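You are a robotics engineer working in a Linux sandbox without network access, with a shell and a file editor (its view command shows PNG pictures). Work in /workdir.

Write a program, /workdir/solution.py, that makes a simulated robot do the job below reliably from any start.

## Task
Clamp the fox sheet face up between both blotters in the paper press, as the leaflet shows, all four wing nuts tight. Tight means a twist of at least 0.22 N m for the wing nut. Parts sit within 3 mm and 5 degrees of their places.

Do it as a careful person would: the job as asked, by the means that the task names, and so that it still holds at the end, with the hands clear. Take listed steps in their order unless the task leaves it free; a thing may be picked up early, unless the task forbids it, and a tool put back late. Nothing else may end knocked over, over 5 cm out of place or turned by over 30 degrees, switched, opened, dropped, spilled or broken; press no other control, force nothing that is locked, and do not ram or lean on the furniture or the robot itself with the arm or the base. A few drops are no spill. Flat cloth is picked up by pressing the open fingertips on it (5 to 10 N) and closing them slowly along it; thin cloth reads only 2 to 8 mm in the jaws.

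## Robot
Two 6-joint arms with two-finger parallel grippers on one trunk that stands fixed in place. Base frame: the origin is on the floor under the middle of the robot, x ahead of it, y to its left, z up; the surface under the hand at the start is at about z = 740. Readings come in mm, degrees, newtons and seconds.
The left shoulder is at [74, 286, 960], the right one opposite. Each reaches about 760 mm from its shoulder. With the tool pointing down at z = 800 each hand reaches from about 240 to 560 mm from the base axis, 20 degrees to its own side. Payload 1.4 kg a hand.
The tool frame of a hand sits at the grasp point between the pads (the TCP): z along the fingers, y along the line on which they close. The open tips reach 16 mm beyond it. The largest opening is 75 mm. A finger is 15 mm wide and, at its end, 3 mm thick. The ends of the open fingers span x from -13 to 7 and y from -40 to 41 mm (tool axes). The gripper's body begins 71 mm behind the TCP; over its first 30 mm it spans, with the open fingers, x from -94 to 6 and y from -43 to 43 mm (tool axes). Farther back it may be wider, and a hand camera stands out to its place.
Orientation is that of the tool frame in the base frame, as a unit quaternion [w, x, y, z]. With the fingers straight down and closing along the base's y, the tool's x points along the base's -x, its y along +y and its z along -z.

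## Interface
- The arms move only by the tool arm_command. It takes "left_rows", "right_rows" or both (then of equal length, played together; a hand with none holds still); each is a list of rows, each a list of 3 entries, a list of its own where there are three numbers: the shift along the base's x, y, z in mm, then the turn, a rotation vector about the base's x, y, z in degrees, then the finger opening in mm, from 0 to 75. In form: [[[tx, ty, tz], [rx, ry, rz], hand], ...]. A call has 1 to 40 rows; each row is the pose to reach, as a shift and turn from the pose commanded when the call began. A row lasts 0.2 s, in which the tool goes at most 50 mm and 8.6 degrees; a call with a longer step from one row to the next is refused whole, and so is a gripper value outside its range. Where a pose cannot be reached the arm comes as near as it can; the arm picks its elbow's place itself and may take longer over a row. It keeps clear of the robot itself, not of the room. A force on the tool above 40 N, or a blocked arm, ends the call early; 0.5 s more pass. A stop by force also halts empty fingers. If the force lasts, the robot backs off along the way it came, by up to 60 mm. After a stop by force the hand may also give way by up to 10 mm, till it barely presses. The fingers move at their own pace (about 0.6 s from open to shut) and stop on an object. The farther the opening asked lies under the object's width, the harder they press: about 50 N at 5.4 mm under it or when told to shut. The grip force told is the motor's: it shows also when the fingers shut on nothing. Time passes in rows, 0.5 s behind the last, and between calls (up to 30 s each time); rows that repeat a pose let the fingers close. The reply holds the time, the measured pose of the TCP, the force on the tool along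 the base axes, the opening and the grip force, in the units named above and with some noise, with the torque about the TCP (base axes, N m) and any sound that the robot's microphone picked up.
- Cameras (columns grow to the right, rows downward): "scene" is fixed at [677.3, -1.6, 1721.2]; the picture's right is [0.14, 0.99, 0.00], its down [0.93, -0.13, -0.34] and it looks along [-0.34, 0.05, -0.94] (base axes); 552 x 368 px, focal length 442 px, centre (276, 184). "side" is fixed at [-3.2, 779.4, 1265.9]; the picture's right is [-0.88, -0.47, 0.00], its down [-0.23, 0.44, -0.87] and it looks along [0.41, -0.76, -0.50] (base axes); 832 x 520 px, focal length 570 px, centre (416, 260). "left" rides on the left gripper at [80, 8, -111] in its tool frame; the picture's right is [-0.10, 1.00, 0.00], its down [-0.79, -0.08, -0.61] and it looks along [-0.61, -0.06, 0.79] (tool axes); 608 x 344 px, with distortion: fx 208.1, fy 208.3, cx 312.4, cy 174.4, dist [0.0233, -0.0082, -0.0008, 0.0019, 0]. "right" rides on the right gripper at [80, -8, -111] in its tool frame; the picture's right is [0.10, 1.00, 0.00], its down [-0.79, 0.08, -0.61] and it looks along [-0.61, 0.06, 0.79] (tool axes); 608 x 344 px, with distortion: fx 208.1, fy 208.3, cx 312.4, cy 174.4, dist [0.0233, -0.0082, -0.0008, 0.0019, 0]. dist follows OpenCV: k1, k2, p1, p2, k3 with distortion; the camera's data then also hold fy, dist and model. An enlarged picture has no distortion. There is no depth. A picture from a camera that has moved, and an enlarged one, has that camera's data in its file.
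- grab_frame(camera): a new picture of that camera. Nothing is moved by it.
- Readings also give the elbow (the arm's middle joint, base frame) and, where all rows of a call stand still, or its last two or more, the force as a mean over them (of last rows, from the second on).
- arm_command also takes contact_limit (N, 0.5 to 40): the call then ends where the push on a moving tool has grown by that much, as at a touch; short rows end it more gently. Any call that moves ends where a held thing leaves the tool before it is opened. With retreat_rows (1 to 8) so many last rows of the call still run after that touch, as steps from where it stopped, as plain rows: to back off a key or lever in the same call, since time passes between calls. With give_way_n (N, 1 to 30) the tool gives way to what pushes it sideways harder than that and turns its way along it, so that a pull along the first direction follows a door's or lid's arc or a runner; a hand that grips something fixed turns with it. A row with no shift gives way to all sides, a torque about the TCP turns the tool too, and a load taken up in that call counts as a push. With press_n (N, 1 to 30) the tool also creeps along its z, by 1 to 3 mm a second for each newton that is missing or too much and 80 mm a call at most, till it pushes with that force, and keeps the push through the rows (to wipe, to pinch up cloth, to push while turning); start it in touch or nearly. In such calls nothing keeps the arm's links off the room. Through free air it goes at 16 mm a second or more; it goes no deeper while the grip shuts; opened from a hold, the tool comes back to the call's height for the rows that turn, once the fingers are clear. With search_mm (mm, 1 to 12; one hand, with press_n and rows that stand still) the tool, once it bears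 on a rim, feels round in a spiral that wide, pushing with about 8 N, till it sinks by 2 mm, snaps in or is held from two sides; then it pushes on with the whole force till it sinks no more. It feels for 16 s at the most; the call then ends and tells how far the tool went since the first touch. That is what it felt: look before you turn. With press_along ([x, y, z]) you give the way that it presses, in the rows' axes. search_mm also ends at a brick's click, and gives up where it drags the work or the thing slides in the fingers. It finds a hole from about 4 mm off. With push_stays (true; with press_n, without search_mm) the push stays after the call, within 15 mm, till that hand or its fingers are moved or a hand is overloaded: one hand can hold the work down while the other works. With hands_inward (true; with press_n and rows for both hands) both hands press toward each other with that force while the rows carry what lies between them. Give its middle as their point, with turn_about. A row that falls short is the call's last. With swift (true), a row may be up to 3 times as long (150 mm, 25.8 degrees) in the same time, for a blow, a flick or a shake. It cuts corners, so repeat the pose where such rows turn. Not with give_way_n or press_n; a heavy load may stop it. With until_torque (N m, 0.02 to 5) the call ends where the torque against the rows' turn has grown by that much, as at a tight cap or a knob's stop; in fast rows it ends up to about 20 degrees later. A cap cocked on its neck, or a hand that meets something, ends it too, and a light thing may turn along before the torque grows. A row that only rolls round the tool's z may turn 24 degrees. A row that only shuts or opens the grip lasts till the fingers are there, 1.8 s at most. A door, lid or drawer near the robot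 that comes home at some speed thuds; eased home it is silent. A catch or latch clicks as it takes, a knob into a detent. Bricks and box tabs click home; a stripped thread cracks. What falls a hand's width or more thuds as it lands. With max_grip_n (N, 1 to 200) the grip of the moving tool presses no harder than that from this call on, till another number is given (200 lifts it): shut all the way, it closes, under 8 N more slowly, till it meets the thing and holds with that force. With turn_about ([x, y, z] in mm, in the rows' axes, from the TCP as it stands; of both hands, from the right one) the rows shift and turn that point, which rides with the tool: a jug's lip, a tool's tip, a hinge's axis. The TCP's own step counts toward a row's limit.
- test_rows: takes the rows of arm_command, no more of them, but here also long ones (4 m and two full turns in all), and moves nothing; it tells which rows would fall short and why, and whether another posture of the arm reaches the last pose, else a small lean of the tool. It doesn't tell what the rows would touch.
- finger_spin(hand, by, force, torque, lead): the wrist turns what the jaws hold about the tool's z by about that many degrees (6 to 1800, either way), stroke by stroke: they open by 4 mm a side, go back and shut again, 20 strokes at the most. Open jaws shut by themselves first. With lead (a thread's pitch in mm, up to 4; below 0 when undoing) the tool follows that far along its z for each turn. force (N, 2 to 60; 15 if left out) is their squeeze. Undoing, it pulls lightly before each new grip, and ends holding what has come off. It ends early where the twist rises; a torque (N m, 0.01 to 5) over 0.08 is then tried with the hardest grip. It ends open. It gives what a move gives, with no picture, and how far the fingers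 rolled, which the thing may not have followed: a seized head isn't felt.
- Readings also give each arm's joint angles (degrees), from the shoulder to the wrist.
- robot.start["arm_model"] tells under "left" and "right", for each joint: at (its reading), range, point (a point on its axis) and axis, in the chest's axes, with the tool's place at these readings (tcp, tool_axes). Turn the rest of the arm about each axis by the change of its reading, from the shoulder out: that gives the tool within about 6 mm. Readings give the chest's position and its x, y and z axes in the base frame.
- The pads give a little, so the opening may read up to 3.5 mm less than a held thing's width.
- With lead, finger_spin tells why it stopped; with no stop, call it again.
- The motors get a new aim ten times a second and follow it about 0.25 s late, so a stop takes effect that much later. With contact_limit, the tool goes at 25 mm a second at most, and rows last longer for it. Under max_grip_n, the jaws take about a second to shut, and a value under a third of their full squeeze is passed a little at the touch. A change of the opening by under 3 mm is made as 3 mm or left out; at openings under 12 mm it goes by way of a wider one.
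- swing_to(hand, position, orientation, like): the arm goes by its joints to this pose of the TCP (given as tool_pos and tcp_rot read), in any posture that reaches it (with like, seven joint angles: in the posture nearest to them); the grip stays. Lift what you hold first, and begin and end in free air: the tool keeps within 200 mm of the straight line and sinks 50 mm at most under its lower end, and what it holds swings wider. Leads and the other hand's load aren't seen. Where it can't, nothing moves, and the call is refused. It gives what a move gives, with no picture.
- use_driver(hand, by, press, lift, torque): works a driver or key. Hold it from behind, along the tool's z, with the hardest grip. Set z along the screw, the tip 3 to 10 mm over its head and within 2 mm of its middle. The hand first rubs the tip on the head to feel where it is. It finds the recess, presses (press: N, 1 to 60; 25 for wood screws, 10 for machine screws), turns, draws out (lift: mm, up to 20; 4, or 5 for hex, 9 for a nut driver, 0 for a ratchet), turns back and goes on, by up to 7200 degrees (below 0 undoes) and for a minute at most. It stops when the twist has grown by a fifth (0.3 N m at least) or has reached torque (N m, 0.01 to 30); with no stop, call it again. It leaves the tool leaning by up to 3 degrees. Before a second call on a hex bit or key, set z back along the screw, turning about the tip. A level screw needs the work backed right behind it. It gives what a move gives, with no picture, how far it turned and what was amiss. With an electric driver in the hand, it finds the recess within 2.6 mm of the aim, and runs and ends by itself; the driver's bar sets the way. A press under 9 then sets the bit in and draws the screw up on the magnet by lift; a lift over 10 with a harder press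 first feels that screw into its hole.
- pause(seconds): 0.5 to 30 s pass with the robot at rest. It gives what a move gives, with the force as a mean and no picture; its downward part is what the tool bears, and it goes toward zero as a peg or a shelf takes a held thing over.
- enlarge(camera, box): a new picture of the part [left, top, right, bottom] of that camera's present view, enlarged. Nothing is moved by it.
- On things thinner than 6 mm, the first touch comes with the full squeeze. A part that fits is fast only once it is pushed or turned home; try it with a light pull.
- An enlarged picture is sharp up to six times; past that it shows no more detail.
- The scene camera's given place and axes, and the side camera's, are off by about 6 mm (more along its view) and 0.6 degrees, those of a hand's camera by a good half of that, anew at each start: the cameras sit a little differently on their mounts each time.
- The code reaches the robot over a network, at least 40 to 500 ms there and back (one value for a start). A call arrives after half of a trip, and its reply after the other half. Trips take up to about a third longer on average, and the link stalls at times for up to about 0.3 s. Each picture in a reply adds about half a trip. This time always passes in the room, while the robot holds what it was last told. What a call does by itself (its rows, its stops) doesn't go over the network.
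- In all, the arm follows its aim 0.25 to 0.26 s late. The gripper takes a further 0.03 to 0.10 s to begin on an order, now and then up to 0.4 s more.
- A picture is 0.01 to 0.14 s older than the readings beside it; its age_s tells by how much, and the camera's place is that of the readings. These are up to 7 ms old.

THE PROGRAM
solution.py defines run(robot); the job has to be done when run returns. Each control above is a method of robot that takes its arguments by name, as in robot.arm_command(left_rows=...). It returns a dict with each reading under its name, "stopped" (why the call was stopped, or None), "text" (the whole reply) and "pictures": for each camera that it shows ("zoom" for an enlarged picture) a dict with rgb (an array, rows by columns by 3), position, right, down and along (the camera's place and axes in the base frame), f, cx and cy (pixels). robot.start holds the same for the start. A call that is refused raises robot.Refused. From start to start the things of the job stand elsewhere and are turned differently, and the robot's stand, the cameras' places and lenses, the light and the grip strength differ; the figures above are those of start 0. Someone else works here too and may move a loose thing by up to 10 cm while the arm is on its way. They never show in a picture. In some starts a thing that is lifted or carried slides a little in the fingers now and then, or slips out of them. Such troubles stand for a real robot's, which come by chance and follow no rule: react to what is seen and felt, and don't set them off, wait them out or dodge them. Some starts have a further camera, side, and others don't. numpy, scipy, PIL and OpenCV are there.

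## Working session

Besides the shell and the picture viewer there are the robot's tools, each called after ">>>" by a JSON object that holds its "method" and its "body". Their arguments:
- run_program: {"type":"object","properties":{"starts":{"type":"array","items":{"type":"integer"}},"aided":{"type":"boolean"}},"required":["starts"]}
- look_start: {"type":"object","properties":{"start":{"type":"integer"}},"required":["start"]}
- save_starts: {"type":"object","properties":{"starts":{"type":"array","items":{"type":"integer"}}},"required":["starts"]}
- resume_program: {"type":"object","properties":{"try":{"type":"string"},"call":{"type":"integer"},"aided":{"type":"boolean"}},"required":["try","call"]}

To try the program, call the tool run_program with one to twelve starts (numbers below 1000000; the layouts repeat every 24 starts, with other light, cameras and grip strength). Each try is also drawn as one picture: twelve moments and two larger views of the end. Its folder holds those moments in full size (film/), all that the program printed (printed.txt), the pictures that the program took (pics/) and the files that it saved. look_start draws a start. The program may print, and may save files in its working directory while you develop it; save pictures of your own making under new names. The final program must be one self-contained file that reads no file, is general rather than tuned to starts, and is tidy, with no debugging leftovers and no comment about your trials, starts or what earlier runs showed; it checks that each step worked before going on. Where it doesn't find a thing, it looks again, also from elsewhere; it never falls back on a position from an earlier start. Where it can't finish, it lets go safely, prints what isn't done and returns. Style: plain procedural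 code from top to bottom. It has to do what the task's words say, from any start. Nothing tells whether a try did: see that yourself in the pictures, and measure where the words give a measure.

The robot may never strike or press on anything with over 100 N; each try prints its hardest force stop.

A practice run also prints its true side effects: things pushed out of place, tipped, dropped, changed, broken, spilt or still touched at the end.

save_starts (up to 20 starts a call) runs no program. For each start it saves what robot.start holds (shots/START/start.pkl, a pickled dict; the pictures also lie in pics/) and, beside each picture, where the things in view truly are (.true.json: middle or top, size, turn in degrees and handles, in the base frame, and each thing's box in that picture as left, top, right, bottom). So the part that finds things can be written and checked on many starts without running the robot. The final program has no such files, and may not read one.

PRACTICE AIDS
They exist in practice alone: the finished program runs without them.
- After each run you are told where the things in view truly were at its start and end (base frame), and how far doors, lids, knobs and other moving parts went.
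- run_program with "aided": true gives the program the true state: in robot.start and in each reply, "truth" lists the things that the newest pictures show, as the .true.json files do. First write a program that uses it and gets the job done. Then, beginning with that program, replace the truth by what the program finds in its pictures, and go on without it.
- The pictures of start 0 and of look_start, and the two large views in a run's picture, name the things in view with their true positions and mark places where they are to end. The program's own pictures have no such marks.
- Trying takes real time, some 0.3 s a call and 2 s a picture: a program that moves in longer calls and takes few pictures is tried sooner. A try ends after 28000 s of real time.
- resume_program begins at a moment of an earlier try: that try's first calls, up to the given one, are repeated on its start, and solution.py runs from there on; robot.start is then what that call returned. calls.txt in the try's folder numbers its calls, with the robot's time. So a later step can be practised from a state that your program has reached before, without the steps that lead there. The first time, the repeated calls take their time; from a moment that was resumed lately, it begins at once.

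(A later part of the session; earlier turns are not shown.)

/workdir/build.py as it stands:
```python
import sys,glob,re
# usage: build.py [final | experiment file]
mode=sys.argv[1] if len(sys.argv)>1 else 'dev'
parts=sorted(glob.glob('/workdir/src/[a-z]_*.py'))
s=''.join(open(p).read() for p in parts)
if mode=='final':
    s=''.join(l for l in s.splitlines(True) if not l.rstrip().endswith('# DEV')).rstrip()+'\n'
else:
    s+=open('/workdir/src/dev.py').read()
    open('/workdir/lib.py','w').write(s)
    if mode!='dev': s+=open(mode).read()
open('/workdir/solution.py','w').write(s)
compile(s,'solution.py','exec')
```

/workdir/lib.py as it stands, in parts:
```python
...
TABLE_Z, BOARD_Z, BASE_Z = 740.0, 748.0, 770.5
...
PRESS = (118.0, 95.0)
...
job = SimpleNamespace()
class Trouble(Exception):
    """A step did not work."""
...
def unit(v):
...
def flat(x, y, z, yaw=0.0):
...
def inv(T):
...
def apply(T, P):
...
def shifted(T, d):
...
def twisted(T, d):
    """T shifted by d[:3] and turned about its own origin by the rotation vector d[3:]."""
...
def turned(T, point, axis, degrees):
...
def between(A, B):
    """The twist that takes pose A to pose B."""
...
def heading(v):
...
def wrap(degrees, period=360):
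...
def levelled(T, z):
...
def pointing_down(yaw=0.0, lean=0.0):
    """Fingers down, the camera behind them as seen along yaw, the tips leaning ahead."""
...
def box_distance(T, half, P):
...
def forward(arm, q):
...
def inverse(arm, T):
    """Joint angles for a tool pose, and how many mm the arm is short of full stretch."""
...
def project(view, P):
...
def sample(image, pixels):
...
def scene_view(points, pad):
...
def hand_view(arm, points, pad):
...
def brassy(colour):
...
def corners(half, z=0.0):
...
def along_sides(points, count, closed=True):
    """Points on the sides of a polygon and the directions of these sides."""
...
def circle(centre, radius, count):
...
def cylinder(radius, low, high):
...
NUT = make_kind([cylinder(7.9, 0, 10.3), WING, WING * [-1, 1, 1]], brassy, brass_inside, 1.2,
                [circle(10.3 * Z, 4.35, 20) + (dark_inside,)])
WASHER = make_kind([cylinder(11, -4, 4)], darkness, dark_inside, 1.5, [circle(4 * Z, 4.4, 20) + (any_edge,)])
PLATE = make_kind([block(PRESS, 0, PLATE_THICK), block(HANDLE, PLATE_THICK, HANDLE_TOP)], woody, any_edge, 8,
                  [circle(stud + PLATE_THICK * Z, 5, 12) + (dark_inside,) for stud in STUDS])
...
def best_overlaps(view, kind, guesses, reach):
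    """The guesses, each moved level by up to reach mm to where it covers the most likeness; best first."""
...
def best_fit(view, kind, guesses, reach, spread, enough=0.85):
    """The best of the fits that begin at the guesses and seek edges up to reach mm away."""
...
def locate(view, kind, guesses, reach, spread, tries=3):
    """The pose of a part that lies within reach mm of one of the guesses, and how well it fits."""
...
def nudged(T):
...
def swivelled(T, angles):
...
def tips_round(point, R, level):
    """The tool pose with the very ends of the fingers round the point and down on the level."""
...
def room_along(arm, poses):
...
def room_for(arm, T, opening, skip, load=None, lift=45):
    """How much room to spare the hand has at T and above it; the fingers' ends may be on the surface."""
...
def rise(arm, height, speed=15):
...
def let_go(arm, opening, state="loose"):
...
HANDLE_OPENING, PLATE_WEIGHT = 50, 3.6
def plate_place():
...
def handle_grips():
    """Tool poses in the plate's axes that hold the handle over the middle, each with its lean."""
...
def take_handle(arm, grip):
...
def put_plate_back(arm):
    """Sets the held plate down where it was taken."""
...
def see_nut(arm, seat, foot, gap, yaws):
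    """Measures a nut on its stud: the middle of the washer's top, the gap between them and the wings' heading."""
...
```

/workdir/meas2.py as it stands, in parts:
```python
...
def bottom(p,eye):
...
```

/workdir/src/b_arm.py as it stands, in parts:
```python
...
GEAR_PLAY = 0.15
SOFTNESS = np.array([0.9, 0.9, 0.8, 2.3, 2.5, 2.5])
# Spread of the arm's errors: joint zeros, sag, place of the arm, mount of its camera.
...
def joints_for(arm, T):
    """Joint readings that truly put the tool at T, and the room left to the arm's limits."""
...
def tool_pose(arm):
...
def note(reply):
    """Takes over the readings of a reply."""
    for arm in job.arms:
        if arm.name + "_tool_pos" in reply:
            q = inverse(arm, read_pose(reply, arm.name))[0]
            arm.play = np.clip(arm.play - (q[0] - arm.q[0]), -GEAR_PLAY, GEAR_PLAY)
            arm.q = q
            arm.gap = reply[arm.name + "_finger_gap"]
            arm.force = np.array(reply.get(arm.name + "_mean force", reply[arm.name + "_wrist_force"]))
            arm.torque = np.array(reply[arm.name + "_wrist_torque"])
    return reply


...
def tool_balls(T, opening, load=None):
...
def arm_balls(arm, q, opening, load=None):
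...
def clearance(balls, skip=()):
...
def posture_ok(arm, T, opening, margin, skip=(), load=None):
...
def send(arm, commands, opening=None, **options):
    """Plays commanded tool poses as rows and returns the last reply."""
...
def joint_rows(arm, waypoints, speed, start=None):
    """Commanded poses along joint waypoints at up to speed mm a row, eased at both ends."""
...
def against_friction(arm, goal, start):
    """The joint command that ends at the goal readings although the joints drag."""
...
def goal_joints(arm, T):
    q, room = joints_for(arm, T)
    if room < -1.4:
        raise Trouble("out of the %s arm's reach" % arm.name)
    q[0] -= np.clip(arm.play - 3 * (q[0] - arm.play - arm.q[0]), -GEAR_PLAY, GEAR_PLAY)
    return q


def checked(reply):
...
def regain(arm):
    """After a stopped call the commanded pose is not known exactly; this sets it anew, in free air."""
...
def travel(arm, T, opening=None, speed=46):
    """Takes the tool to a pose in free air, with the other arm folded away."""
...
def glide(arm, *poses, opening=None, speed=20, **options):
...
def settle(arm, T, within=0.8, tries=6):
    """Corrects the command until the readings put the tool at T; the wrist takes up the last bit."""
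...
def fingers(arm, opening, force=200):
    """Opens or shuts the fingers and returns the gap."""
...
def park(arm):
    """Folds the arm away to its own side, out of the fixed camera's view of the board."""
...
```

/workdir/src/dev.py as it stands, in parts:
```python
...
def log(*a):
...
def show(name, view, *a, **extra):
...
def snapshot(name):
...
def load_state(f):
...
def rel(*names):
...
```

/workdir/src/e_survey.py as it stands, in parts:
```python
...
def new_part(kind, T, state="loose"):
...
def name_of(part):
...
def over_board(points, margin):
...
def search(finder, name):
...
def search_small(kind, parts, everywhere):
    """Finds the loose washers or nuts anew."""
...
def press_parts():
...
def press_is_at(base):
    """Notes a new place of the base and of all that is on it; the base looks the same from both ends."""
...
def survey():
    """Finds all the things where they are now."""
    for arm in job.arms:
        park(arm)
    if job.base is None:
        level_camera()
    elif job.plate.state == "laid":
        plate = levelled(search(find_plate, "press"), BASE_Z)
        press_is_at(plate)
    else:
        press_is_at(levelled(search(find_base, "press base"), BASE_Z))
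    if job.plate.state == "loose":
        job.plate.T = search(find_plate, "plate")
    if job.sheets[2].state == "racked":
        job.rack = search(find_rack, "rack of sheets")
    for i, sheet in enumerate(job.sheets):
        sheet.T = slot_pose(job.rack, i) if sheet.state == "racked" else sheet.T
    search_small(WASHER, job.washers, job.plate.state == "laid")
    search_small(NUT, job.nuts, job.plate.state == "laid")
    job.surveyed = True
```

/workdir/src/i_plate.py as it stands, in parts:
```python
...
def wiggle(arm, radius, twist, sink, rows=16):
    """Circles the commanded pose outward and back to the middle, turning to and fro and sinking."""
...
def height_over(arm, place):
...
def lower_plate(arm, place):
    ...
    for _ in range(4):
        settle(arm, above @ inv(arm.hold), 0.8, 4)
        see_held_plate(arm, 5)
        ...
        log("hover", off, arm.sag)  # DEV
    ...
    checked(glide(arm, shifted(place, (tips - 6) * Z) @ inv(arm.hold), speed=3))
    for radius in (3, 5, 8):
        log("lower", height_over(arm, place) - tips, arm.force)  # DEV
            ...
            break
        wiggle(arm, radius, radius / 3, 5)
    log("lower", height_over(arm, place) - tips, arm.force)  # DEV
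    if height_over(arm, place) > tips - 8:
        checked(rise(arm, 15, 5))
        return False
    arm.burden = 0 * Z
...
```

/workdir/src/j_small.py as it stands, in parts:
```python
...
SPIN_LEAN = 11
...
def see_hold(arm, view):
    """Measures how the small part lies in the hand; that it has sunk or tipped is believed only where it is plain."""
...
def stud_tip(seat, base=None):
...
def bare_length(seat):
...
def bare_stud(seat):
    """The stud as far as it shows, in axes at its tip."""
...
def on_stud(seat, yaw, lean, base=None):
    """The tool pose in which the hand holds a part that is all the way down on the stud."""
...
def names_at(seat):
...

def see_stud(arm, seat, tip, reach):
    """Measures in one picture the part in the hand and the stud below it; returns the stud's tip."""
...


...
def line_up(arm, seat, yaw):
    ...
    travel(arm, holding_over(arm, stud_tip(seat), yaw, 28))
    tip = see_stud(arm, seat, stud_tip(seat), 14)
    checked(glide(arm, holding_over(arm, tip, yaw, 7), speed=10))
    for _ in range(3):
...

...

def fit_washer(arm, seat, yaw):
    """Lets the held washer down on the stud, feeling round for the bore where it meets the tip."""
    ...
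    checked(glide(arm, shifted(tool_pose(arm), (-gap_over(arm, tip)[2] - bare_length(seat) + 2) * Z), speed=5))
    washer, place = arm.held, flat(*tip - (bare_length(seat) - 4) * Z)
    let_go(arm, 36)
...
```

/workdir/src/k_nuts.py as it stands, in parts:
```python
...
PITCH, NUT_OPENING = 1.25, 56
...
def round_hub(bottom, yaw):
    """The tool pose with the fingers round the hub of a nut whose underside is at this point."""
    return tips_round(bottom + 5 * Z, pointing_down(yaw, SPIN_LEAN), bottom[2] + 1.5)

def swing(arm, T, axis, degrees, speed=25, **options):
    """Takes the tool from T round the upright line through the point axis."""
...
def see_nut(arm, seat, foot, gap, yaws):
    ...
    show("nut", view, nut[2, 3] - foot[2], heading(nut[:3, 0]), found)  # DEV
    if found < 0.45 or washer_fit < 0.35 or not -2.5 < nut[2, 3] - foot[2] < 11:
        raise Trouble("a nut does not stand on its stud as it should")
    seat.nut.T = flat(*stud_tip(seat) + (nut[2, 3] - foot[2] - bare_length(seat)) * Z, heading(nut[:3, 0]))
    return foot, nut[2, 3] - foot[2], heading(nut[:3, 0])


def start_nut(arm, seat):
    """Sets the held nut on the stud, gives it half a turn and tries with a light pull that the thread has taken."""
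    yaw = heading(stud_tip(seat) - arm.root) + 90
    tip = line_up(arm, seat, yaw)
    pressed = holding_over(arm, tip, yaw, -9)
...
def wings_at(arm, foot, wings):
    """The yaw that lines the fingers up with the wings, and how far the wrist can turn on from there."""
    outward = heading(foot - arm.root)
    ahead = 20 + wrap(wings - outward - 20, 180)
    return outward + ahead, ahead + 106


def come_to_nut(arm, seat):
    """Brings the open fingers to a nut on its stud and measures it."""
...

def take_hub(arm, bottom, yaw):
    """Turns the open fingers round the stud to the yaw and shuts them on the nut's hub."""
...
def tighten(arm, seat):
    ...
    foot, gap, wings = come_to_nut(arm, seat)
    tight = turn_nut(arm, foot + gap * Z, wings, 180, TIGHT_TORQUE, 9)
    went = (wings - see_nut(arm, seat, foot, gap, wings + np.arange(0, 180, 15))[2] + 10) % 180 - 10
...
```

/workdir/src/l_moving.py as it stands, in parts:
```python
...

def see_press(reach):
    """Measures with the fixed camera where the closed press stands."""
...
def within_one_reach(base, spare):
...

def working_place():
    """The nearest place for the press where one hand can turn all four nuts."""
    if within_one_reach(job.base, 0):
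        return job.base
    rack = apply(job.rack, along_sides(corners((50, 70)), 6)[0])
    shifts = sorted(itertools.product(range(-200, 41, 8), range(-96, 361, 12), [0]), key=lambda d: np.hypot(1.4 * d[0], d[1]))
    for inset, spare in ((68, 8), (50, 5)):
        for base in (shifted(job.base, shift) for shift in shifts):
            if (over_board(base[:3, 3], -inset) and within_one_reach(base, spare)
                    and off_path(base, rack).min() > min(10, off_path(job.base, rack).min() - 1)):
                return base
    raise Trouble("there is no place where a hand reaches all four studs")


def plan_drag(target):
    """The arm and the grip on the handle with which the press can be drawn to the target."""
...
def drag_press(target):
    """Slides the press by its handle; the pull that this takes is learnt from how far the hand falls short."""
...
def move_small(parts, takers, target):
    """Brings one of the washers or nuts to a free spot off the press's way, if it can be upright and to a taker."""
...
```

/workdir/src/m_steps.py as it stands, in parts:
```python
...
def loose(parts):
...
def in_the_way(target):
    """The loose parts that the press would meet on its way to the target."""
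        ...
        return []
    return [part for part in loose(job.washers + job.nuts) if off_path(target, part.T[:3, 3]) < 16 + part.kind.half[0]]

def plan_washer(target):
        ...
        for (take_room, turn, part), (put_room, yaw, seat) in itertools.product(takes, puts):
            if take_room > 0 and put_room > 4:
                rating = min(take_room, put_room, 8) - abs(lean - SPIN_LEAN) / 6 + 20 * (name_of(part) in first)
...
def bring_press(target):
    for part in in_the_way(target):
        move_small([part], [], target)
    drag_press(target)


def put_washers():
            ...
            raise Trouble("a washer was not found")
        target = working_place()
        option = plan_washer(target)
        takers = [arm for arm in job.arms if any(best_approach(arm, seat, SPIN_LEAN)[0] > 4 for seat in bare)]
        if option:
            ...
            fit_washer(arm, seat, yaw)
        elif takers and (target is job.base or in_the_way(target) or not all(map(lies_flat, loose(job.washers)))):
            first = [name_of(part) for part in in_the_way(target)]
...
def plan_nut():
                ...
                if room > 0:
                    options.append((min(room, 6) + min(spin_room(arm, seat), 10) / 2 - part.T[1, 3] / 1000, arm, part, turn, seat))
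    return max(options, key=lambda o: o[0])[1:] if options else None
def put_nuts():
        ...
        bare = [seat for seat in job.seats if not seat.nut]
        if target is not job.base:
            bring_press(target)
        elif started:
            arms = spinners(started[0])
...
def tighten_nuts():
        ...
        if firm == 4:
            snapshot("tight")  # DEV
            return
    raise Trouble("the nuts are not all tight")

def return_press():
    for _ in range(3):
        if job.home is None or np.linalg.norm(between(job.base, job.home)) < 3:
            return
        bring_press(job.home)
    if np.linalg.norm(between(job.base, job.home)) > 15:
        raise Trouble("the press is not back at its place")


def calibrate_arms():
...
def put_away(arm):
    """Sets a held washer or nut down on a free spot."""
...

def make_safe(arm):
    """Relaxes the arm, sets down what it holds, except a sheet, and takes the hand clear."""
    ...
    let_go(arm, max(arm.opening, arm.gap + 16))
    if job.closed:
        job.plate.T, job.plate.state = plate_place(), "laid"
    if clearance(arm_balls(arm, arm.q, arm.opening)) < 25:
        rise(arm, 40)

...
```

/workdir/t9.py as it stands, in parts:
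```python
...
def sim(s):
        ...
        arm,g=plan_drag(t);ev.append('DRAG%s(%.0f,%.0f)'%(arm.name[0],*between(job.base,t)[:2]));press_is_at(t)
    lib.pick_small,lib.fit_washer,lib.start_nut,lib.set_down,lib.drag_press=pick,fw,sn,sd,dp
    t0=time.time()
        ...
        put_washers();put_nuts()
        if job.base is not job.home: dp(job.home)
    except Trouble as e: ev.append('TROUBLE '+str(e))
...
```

```bash
cd /workdir && cat > ed.py <<'E'
import re
def sub(f,a,b,n=1):
    f='/workdir/src/'+f
    s=open(f).read(); assert a in s,(f,a); open(f,'w').write(s.replace(a,b) if n==0 else s.replace(a,b,n))
def func(f,name,new):
    f='/workdir/src/'+f
    s=open(f).read()
    m=re.search(r'^def %s\(.*?(?=^\n\n(?:def |# -|[A-Z_]+ = )|\Z)'%name,s,re.S|re.M); assert m,(f,name)
    tail=s[m.end():]
    new=new.strip('\n')
    open(f,'w').write(s[:m.start()]+(new+'\n'+(tail if tail else '\n\n') if new else tail[2:]))
E
python3 - <<'E'
from ed import *
sub('b_arm.py',"SOFTNESS = np.array([0.9, 0.9, 0.8, 2.3, 2.5, 2.5])","SOFTNESS = np.array([0.8, 0.8, 0.8, 5.7, 5.7, 5.7])")
sub('b_arm.py',"    if room < -1.4:\n","    if room < -30:\n")
# stud finding without a held part
func('j_small.py','see_stud','''
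def find_stud(view, seat, tip, reach):
    T, found = locate(view, bare_stud(seat), [flat(*tip)], reach, [reach, reach, 0.4, 0.01, 0.01, 0.01])
    show("stud", view, T[:3, 3] - tip, found)  # DEV
    if found < 0.4:
        raise Trouble("a stud is not where it was seen")
    return T[:3, 3]


def see_stud(arm, seat, tip, reach):
    """Measures in one picture the part in the hand and the stud below it; returns the stud's tip."""
    body = np.vstack(arm.held.kind.body)
    view = hand_view(arm, np.vstack([apply(tool_pose(arm) @ arm.hold, body), tip, tip - 20 * Z]), reach + 6)
    see_hold(arm, view)
    view.screens += [apply(tool_pose(arm) @ arm.hold, piece) for piece in arm.held.kind.body]
    return find_stud(view, seat, tip, reach)
''')
sub('j_small.py',"    tip = see_stud(arm, seat, stud_tip(seat), 14)\n","    tip = see_stud(arm, seat, stud_tip(seat), 18)\n")
sub('j_small.py','''def fit_washer(''','''def washer_place(seat, tip):
    return flat(*tip - (bare_length(seat) - 4) * Z)


def washer_is_on(view, seat, tip):
    """Whether the view shows a washer lying round this stud, which had none."""
    place = washer_place(seat, tip)
    view.screens.append(apply(flat(*tip), cylinder(4.5, 4 - bare_length(seat), 0)))
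    T, found = best_fit(view, WASHER, [place], 3, [2, 2, 0.05, 0.05, 0.05, 0.05])
    show("seated", view, between(place, T), found)  # DEV
    return found > 0.45 and np.linalg.norm(between(place, T)[:2]) < 4


def fit_washer(''')
s=open('src/j_small.py').read()
i=s.index("    washer, place = arm.held, flat(*tip - (bare_length(seat) - 4) * Z)")
s=s[:i]+'''    washer = arm.held
    let_go(arm, 36)
    checked(rise(arm, 35))
    if not washer_is_on(hand_view(arm, washer_place(seat, tip)[:3, 3], 28), seat, tip):
        raise Trouble("a washer did not stay on its stud")
    washer.T, washer.state, seat.washer = washer_place(seat, stud_tip(seat)), "on", washer


'''
open('src/j_small.py','w').write(s)

k='k_nuts.py'
func(k,'spin_room','''
def middle_yaw(arm, point):
    """The yaw of the hand over the point at which the wrist can turn equally far both ways."""
    outward = heading(point - arm.root)
    return outward - joints_for(arm, round_hub(point, outward))[0][5]


def spin_room(arm, seat, base=None):
    """The room to spare that the arm has for half-turn strokes at this stud."""
    outward, room = heading(stud_tip(seat, base) - arm.root), 99
    for turn in (0, 90, -90, 45, -45):
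        T = on_stud(seat, outward + turn, SPIN_LEAN, base)
        room = min(room, joints_for(arm, shifted(T, 40 * Z))[1], joints_for(arm, T)[1])
        if room < 0 or room_for(arm, T, NUT_OPENING, ["stud", "part", "base", "plate", "handle"], lift=40) < 0:
            return -1
    return room
''')
sub(k,"    return tips_round(bottom + 5 * Z, pointing_down(yaw, SPIN_LEAN), bottom[2] + 1.5)","    return tips_round(bottom + 6 * Z, pointing_down(yaw, SPIN_LEAN), bottom[2] + 3)")
sub(k,"    if found < 0.45 or washer_fit < 0.35 or not -2.5 < nut[2, 3] - foot[2] < 11:","    if found < 0.2 or washer_fit < 0.35 or not -3 < nut[2, 3] - foot[2] < 11:")
sub(k,'''    seat.nut.T = flat(*stud_tip(seat) + (nut[2, 3] - foot[2] - bare_length(seat)) * Z, heading(nut[:3, 0]))
    return foot, nut[2, 3] - foot[2], heading(nut[:3, 0])
''','''    gap = max(0, nut[2, 3] - foot[2])
    seat.nut.T = flat(*stud_tip(seat) + (gap - bare_length(seat)) * Z, heading(nut[:3, 0]))
    return foot, gap, heading(nut[:3, 0])
''')
sub(k,"    yaw = heading(stud_tip(seat) - arm.root) + 90\n","    yaw = middle_yaw(arm, stud_tip(seat)) + 90\n")
sub(k,'''    outward = heading(foot - arm.root)
    ahead = 20 + wrap(wings - outward - 20, 180)
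    return outward + ahead, ahead + 106
''','''    middle = middle_yaw(arm, foot)
    ahead = 18 + wrap(wings - middle - 18, 180)
    return middle + ahead, ahead + 108
''')
func(k,'take_hub','''
def shut_round(arm, T, width):
    """Shuts the fingers at T on a hub or a stud; goes higher where they meet the washer and lower where they miss."""
    opening = arm.opening
    for _ in range(4):
        settle(arm, T, 1.5, 3)
        gap = fingers(arm, 0)
        log("hub", between(T, tool_pose(arm))[:3], gap)  # DEV
        if width - 4 < gap < width + 2:
            return T
        fingers(arm, opening)
        T = shifted(T, (tool_pose(arm)[2, 3] - T[2, 3] + (3 if gap > width else -3)) * Z)
        checked(glide(arm, T, speed=5))
    raise Trouble("the fingers did not close on a nut or a stud as they should")


def take_hub(arm, bottom, yaw):
    """Turns the open fingers round the stud to the yaw and shuts them on the nut's hub."""
    T, here, outward = round_hub(bottom, yaw), tool_pose(arm), heading(bottom - arm.root)
    start = outward + wrap(heading(-here[:3, 0]) - outward)
    height = (here[2, 3] - T[2, 3]) * (here[2, 3] - T[2, 3] > 8)
    if abs(yaw - start) > 3:
        checked(swing(arm, shifted(round_hub(bottom, start), height * Z), bottom, yaw - start))
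    if height:
        checked(glide(arm, T, speed=10))
    return shut_round(arm, T, 16)
''')
sub(k,"TIGHT_TORQUE, 9)","TIGHT_TORQUE, 7.5)")

l='l_moving.py'
func(l,'see_press','''
def see_press(guesses, reach):
    """Measures with the fixed camera where the closed press stands, which is near one of the guessed bases."""
    plates = [base @ inv(job.base) @ job.plate.T for base in guesses]
    view = scene_view([apply(T, corners(PRESS)) for T in plates], reach + 15)
    T, found = best_fit(view, PLATE, nudged(best_overlaps(view, PLATE, plates, reach)[0]), 5, [30, 30, 0.02, 0.02, 0.02, 5], 0.8)
    show("press", view, between(plates[0], T), found)  # DEV
    if found < 0.45:
        raise Trouble("the press is not where it was")
    press_is_at(levelled(levelled(T, job.plate.T[2, 3]) @ inv(job.plate.T) @ job.base, BASE_Z))
''')
func(l,'off_path','''
def leading_seat(shift):
    return max(job.seats, key=lambda seat: stud_tip(seat) @ shift)


def towed(shift):
    """Where the base ends when its leading stud is drawn along by the shift: it swings in behind that stud."""
    seat, base = leading_seat(shift), job.base
    for _ in range(5):
        tip = stud_tip(seat, base)
        swing_in = np.degrees(np.cross(tip - base[:3, 3], shift / 5)[2] / SWING_LAG)
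        base = shifted(turned(base, tip, Z, swing_in), shift / 5)
    return base


def off_path(target, points):
    """How far the points lie from the ground that the press may sweep on its way to the target."""
    way = between(job.base, target)
    return np.min([box_distance(twisted(job.base, share * way * [1, 1, 1, 1, 1, turn]), (*PRESS, 200), points)
                   for share in np.linspace(0, 1, 10) for turn in (0.3, 1.5)], axis=0)
''')
func(l,'working_place','''
def working_place():
    """The nearest place for the press where one hand can turn all four nuts."""
    if within_one_reach(job.base, 6):
        return job.base
    rack = apply(job.rack, along_sides(corners((50, 70)), 6)[0])
    shifts = sorted(itertools.product(range(-200, 41, 10), range(-105, 361, 15), [0]), key=lambda d: np.hypot(1.2 * d[0], d[1]))
    bases = [towed(np.array(shift, float)) for shift in shifts]
    for inset, spare in ((72, 15), (58, 12), (45, 9)):
        for base in bases:
            if (over_board(base[:3, 3], -inset) and within_one_reach(base, spare)
                    and off_path(base, rack).min() > min(10, off_path(job.base, rack).min() - 3)):
                return base
    raise Trouble("there is no place where a hand reaches all four studs")
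''')
func(l,'plan_drag','''
def haul(arm, way, weight=0.0):
    """Slides the gripped press along the twist, bearing this weight, and lets go; tells how far the hand came.

    The pull that this takes is learnt from how far the soft arm falls short.
    """
    start, length, share = tool_pose(arm), np.linalg.norm(way[:2]) + 0.01, 0.0
    pull = 2 * unit(way[:3])
    for _ in range(int(length / 25) + 8):
        goal = twisted(start, way * min(share + 30 / length, 1))
        arm.burden = -pull - weight * Z
        checked(glide(arm, goal, speed=6))
        share = between(start, tool_pose(arm))[:2] @ way[:2] / length ** 2
        log("haul", share * length, pull[:2], between(goal, tool_pose(arm)), arm.force)  # DEV
        if (1 - share) * length < 3:
            break
        pull = pull + 0.09 * between(tool_pose(arm), goal)[:3] * [1, 1, 0]
        pull = pull * min(1, 16 / np.linalg.norm(pull))
    arm.burden = 0 * Z
    checked(send(arm, joint_rows(arm, [arm.q], 8)))
    come = between(start, tool_pose(arm)) * [1, 1, 0, 0, 0, 1]
    let_go(arm, NUT_OPENING, "laid")
    checked(rise(arm, 45))
    park(arm)
    return come


def take_stud(arm, seat, yaw):
    if seat.nut:
        foot, gap, wings = come_to_nut(arm, seat)
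        return take_hub(arm, foot + gap * Z, wings_at(arm, foot, wings)[0])

    def round_stud(tip):
        return tips_round(tip - 4 * Z, pointing_down(yaw, SPIN_LEAN), tip[2] - 0.75 * bare_length(seat))

    tip = stud_tip(seat)
    travel(arm, shifted(round_stud(tip), 22 * Z), 36)
    tip = find_stud(hand_view(arm, [tip, tip - 20 * Z], 26), seat, tip, 18)
    checked(glide(arm, shifted(round_stud(tip), 14 * Z), round_stud(tip), speed=8))
    return shut_round(arm, round_stud(tip), 8)


def tow_press(target):
    """Draws the press along by a stud, so that nothing rubs on the sheets, which are not clamped yet."""
    seat = leading_seat(between(job.base, target)[:3])
    shift, options = stud_tip(seat, target) - stud_tip(seat), []
    for arm, turn in itertools.product(job.arms, range(-80, 81, 20)):
        yaw = heading(stud_tip(seat) - arm.root) + turn
        T = on_stud(seat, yaw, SPIN_LEAN)
        room = min(room_for(arm, T, NUT_OPENING, names_at(seat)), joints_for(arm, shifted(T, shift + 40 * Z))[1], 12)
        options.append((room - abs(turn) / 100, arm, yaw))
    room, arm, yaw = max(options, key=lambda o: o[0])
    if room < 0:
        raise Trouble("no hand can draw the press to where it is wanted")
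    log("TOW", arm.name, seat.index, shift, between(job.base, target), room)  # DEV
    job.home = job.base if job.home is None else job.home
    take_stud(arm, seat, yaw)
    guess = towed(haul(arm, np.r_[shift, 0, 0, 0])[:3])
    see_press([turned(guess, stud_tip(seat, guess), Z, a) for a in (0, 4, -4, 8, -8, 12, -12, 16, -16)], 16)
    rel("blotter", "press plate")  # DEV


def plan_slide(target):
    """The arm and the grip on the handle with which the press can be slid to the target."""
    options, skip = [], ["handle", "plate", "stud", "base"] + [name_of(part) for part in press_parts()]
    for arm, (grip, lean) in itertools.product(job.arms, handle_grips()):
        ends = [job.plate.T @ grip, target @ inv(job.base) @ job.plate.T @ grip]
        room = room_along(arm, ends + [shifted(T, 45 * Z) for T in ends])
        if (room > 1 and posture_ok(arm, ends[0], HANDLE_OPENING, 1, skip[:2])
                and posture_ok(arm, ends[1], HANDLE_OPENING, 5, skip)):
            options.append((min(room, 24) - abs(lean) / 4, arm, grip))
    if not options:
        raise Trouble("no hand can slide the press to where it is wanted")
    return max(options, key=lambda o: o[0])[1:]
''')
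func(l,'drag_press','''
def slide_press(target):
    """Slides the clamped press by its handle, with a part of its weight taken off the board."""
    arm, grip = plan_slide(target)
    log("SLIDE", arm.name, grip[:3, 2], between(job.base, target))  # DEV
    plate = job.plate.T
    take_handle(arm, grip)
    come = haul(arm, between(job.base, target), 4)
    job.plate.T = plate
    see_press(swivelled(twisted(job.base, come), (0, 4, -4)), 20)
    rel("blotter", "press plate")  # DEV
''')
sub(l,"def see_press(","# The larger this is, in square mm, the later the towed press swings in behind its stud.\nSWING_LAG = 36000\n\n\ndef see_press(")

m='m_steps.py'
sub(m,"        move_small([part], [], target)\n    drag_press(target)\n","        move_small([part], [], target)\n    tow_press(target)\n")
sub(m,"            if take_room > 0 and put_room > 4:","            if take_room > 0 and put_room > 3:")
sub(m,"[0] > 4 for seat in bare)]","[0] > 3 for seat in bare)]")
sub(m,"        elif takers and (target is job.base or in_the_way(target) or not all(map(lies_flat, loose(job.washers)))):",
"        elif target is job.base or takers and (in_the_way(target) or not all(map(lies_flat, loose(job.washers)))):")
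sub(m,"        if target is not job.base:\n            bring_press(target)\n        elif started:",
"        if target is not job.base:\n            bring_press(target)\n        elif started:")
func(m,'return_press','''
def return_press():
    for shift, turn in ((5, 3), (8, 5), (20, 10)):
        way = between(job.base, job.base if job.home is None else job.home)
        if np.linalg.norm(way[:2]) < shift and abs(way[5]) < turn:
            return
        slide_press(job.home)
    raise Trouble("the press is not back at its place")
''')
func(m,'make_safe','''
def on_a_stud(part, T):
    """Whether the part is a nut that is so low over a stud that its thread may have taken."""
    return part.kind is NUT and any(np.linalg.norm(T[:3, 3] - stud_tip(seat) + 8 * Z) < 14 for seat in job.seats)


def make_safe(arm):
    """Relaxes the arm, sets down what it holds, except a sheet, and takes the hand clear."""
    part = arm.held
    arm.burden = arm.burden * Z * (not job.closed)
    note(job.robot.pause(seconds=1))
    regain(arm)
    send(arm, joint_rows(arm, [against_friction(arm, arm.q, arm.q)], 8))
    if any(part is sheet for sheet in job.sheets):
        checked(rise(arm, 30))
        return
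    if part is job.plate and arm.gap > 12 and not job.closed:
        put_plate_back(arm)
    elif part and part is not job.plate and arm.gap > 8 and not on_a_stud(part, tool_pose(arm) @ arm.hold):
        put_away(arm)
    release(arm)


def release(arm):
    """Opens the hand where it is and takes it up where it is near anything."""
    arm.burden = 0 * Z
    let_go(arm, max(arm.opening, arm.gap + 20))
    if job.closed:
        job.plate.T, job.plate.state = plate_place(), "laid"
    if clearance(arm_balls(arm, arm.q, arm.opening)) < 25:
        rise(arm, 40)


def lower_load(arm):
    """Lowers what the hand holds until it is just over whatever is beneath."""
    for _ in range(4):
        glide(arm, shifted(tool_pose(arm), -max(0, clearance(tool_balls(tool_pose(arm), arm.opening, arm.load))) * Z), speed=8)


def withdraw(arm):
    """Lets go safely of anything that the hand still holds and folds the arm away."""
    for action in (make_safe, lower_load, release):
        try:
            if arm.held or arm.opening < 10:
                action(arm)
        except (Trouble, job.robot.Refused) as trouble:
            print("While letting go: %s." % trouble)
    try:
        park(arm)
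    except (Trouble, job.robot.Refused) as trouble:
        print("The %s arm is not folded away: %s." % (arm.name, trouble))
''')
sub(m,"    for arm in job.arms:\n        park(arm)\n","    for arm in job.arms:\n        withdraw(arm)\n")
sub('e_survey.py','''    search_small(WASHER, job.washers, job.plate.state == "laid")
''','''    if job.closed:
        check_studs()
    search_small(WASHER, job.washers, job.plate.state == "laid")
''')
sub('k_nuts.py','''def start_nut(''','''def check_studs():
    """Looks with the fixed camera whether a washer or a nut has stayed on a stud or has left it."""
    for seat in job.seats:
        tip = stud_tip(seat)
        view = scene_view(tip, 40)
        brass = brassy(sample(view.image, project(view, circle(tip + 4 * Z, 6, 24)[0]))).mean()
        show("census", view, seat.index, brass)  # DEV
        if not seat.washer and washer_is_on(view, seat, tip):
            seat.washer = new_part(WASHER, washer_place(seat, tip), "on")
            job.washers.append(seat.washer)
        elif seat.washer and not seat.nut and brass > 0.3:
            seat.nut = new_part(NUT, flat(*tip - 3 * Z), "on")
            job.nuts.append(seat.nut)
        elif seat.nut and not seat.down and brass < 0.1:
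            seat.nut.state, seat.nut = "loose", None


def start_nut(''')
E
python3 build.py && cat > t13.py <<'E'
from off import *
load_state('runs/040_start5/state_plate.pkl')
a=job.arms[0]
for yaw in (0,30): print(joints_for(a,round_hub(np.array([450,300,800.]),yaw))[0], middle_yaw(a,np.array([450,300,800.])))
for x in (460,450,440,430):
  for y in (220,260,300):
    b=flat(x,y,BASE_Z,heading(job.base[:3,0]))
    print(x,y,[round(float(spin_room(job.arms[0],s,b)),1) for s in job.seats])
t=working_place();print(between(job.base,t))
E
python3 t13.py; sed -i 's/arm,g=plan_drag(t);ev.append(.DRAG%s(%.0f,%.0f).%(arm.name\[0\],\*between(job.base,t)\[:2\]))/ev.append("TOW(%.0f,%.0f,%.0f)"%tuple(between(job.base,t)[[0,1,5]]))/; s/lib.drag_press=/lib.tow_press=/; s/if job.base is not job.home: dp(job.home)/if job.base is not job.home: ev.append("back "+plan_slide(job.home)[0].name)/' t9.py; (timeout 550 python3 t9.py $(seq 0 11) > /tmp/a.txt 2>&1 & timeout 550 python3 t9.py $(seq 12 23) > /tmp/b.txt 2>&1; wait; cat /tmp/a.txt /tmp/b.txt)
```

```text
[ -1.21  34.21   6.92 -50.7   -0.55  -3.36] 3.364555495555434
[ -0.5   34.27   6.75 -49.11   4.79  25.48] 3.364555495555434
460 220 [7.8, 24.6, 25.4, -1.0]
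460 260 [7.5, 24.9, 25.5, 0.6]
460 300 [5.8, 25.1, 25.5, 5.7]
450 220 [11.6, 24.7, 25.5, -1.0]
450 260 [11.4, 24.9, 25.6, 6.6]
450 300 [10.1, 25.2, 25.6, 10.0]
440 220 [14.8, 24.7, 25.6, 5.7]
440 260 [14.6, 25.0, 25.7, 10.6]
440 300 [13.5, 25.3, 25.7, 13.4]
430 220 [17.6, 24.8, 25.7, 9.8]
430 260 [17.4, 25.1, 25.8, 13.8]
430 300 [16.4, 25.4, 25.8, 16.3]
[-121.71  102.89    0.      0.      0.     -1.26]
0 Lw>2 Lw>1 Rw5~t0 Ln41~t21 TOW(-124,100,-3) Lw>0 Rw22>3 Rn>2 Ln>0 Ln>1 Rn5~t0 Ln>3 back left 9s
1 Lw>2 Lw>1 Lw22>0 TOW(-74,70,-3) Lw-1~t1 Lw>3 Ln>0 Ln>2 Ln41~t21 Ln>1 Ln41~t21 Ln>3 back left 6s
2 Lw>2 Lw>1 Lw22>0 TOW(-74,70,-3) Lw>3 Ln>0 Rn41~t21 Ln>2 Ln41~t21 Ln>1 Rn5~t0 Ln>3 back left 6s
3 Lw>2 Lw>1 Lw23~t1 TOW(-116,113,-4) Lw>0 Lw22>3 Ln>0 Ln41~t21 Ln>2 Rn-13~t33 Ln>1 Rn5~t0 Ln>3 back left 7s
4 Lw>2 Lw>1 Lw23~t1 Lw41~t0 TOW(-91,74,-1) Lw>0 Lw>3 Ln>0 Ln>2 Rn5~t0 Ln>1 Rn5~t0 Ln>3 back left 6s
5 Lw>2 Lw>1 TOW(-119,91,1) Lw>0 Lw-1~t1 Lw>3 Ln>0 Ln>2 Rn5~t0 Ln>1 Rn5~t0 Ln>3 back left 7s
6 Lw>1 Lw22>2 TOW(-96,169,-17) Lw>0 Lw>3 Rn>2 Rn41~t21 Ln>0 Rn5~t0 Ln>1 Rn5~t0 Ln>3 back left 7s
7 Lw>2 Lw>1 Lw23~t1 TOW(-102,87,-2) Lw>0 Lw-19~t0 Lw>3 Rn>2 Ln>0 Ln35~t90 Ln>1 Rn-25~t21 Ln>3 back left 6s
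8 Lw>2 Lw>1 TOW(-111,89,-1) Lw>0 Lw>3 Ln41~t21 Ln>0 Ln41~t21 Ln>2 Rn5~t0 Ln>1 Rn5~t0 Ln>3 back left 7s
9 Lw>2 Lw>1 Lw22>0 TOW(-102,87,-2) Lw~t0 Lw>3 Rn>2 Ln>0 Rn5~t0 Ln>1 Rn5~t0 Ln>3 back left 7s
10 Lw22>2 Lw>1 Lw~t0 TOW(-111,89,-1) Lw>0 Lw~t1 Lw>3 Ln>0 Rn5~t0 Ln>2 Rn5~t0 Ln>1 Ln5~t90 Ln>3 back left 7s
11 Lw>2 Lw>1 Lw23~t0 Lw~t1 TOW(-91,108,-8) Lw>0 Lw>3 Rn>2 Rn>3 Rn5~t0 Ln>0 Rn-13~t33 Ln>1 back left 9s
12 Lw>0 Lw>2 Lw>1 Lw22>3 TOW(-40,30,0) Ln>0 Ln>2 Ln>1 Rn41~t21 Ln>3 back left 6s
13 Lw>2 Lw0>1 Lw22>0 TOW(-57,67,-5) Lw-25~t1 Lw>3 Rn>2 Rn41~t21 Ln>0 Ln41~t21 Ln>1 Rn5~t0 Ln>3 back left 7s
14 Lw>1 Lw22>2 Lw5~t0 Lw5~t0 TOW(-96,169,-17) Lw>0 Lw>3 Rn>2 Rn5~t0 Ln>0 Rn41~t21 Ln>1 Rn5~t0 Ln>3 back left 8s
15 Lw>2 Lw>1 TOW(-102,122,-8) Lw>0 Lw>3 Rn>2 Ln>0 Rn5~t0 Ln>1 Rn-13~t33 Ln>3 back left 7s
16 Lw>2 Lw>1 Lw~t0 TOW(-77,82,-5) Lw>0 Lw-25~t1 Lw>3 Rn>2 Ln>0 Rn5~t0 Ln>1 Rn5~t0 Ln>3 back left 7s
17 Lw>2 Lw>1 Lw22>0 TOW(-102,87,-2) Lw>3 Rn>2 Ln>0 Ln41~t21 Ln>1 Rn-13~t33 Ln>3 back left 8s
18 Lw>2 Lw>1 Lw22>0 Lw23~t1 TOW(-91,74,-1) Lw>3 Ln>0 Ln41~t21 Ln>2 Rn5~t0 Ln>1 Rn5~t0 Ln>3 back left 7s
19 Lw>2 Lw>1 Lw22>0 Rw-19~t1 TOW(-77,82,-5) Rw22>3 Rn>2 Ln>0 Rn5~t0 Ln>1 Rn~t90 Rn5~t0 Ln>3 back left 8s
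20 Lw>2 Lw>1 Lw22>0 TOW(-103,86,-2) Lw~t1 Lw>3 Rn>2 Ln>0 Rn-13~t33 Ln>1 Rn-13~t33 Ln>3 back left 10s
21 Lw>1 Lw22>2 TOW(-121,174,-14) Lw-25~t0 Lw>0 Lw-1~t1 Lw>3 Rn5~t0 Ln>0 Rn41~t21 Ln>2 Rn5~t0 Ln>1 Rn5~t0 Ln>3 back left 7s
22 Lw22>0 Lw>2 Lw>1 Lw23~t1 Lw>3 TOW(-16,41,-3) Ln>0 Rn>3 Rn-19~t27 Ln>2 Ln5~t90 Ln>1 back left 7s
23 Lw>0 Lw>3 TOW(-91,83,6) Lw>2 Lw>1 Ln>0 Ln>2 Rn5~t0 Ln>1 Ln41~t21 Ln>3 back left 6s
```

```bash
cd /workdir && cat >> src/dev.py <<'E'

def probe(arm, seat):
    foot, gap, wings = come_to_nut(arm, seat)
    take_hub(arm, foot, wings_at(arm, foot, wings)[0])
    q0 = arm.q.copy(); c0 = inverse(arm, arm.command)[0]; out = []
    for k in range(1, 30):
        T = turned(forward(arm, c0), forward(arm, q0)[:3, 3], Z, -1.2 * k)
        send(arm, [T, T, T])
        out.append((round(float(q0[5] - arm.q[5]), 1), round(float(arm.torque[2]), 2)))
        if arm.torque[2] > 0.6: break
    log('PROBE', seat.index, out)
    send(arm, [forward(arm, arm.q)]); fingers(arm, NUT_OPENING)
    log('PROBE went', wings - see_nut(arm, seat, foot, gap, wings + np.arange(0, 180, 15))[2])
    rise(arm, 35)
E
python3 - <<'E'
from ed import *
sub('m_steps.py','''            snapshot("tight")  # DEV
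''','''            snapshot("tight"); probe(job.arms[0], job.seats[1])  # DEV
''')
sub('i_plate.py',"    for radius in (3, 5, 8):","    for radius in (3, 6, 10):")
sub('i_plate.py',"        wiggle(arm, radius, radius / 3, 5)","        wiggle(arm, radius, radius / 4, 5)")
sub('i_plate.py',"""    if height_over(arm, place) > tips - 8:
""","""    if height_over(arm, place) > tips - 8:
        rel("press plate"); log("est", between(place, tool_pose(arm) @ arm.hold))  # DEV
""")
E
python3 build.py
```

```text
(no output)
```

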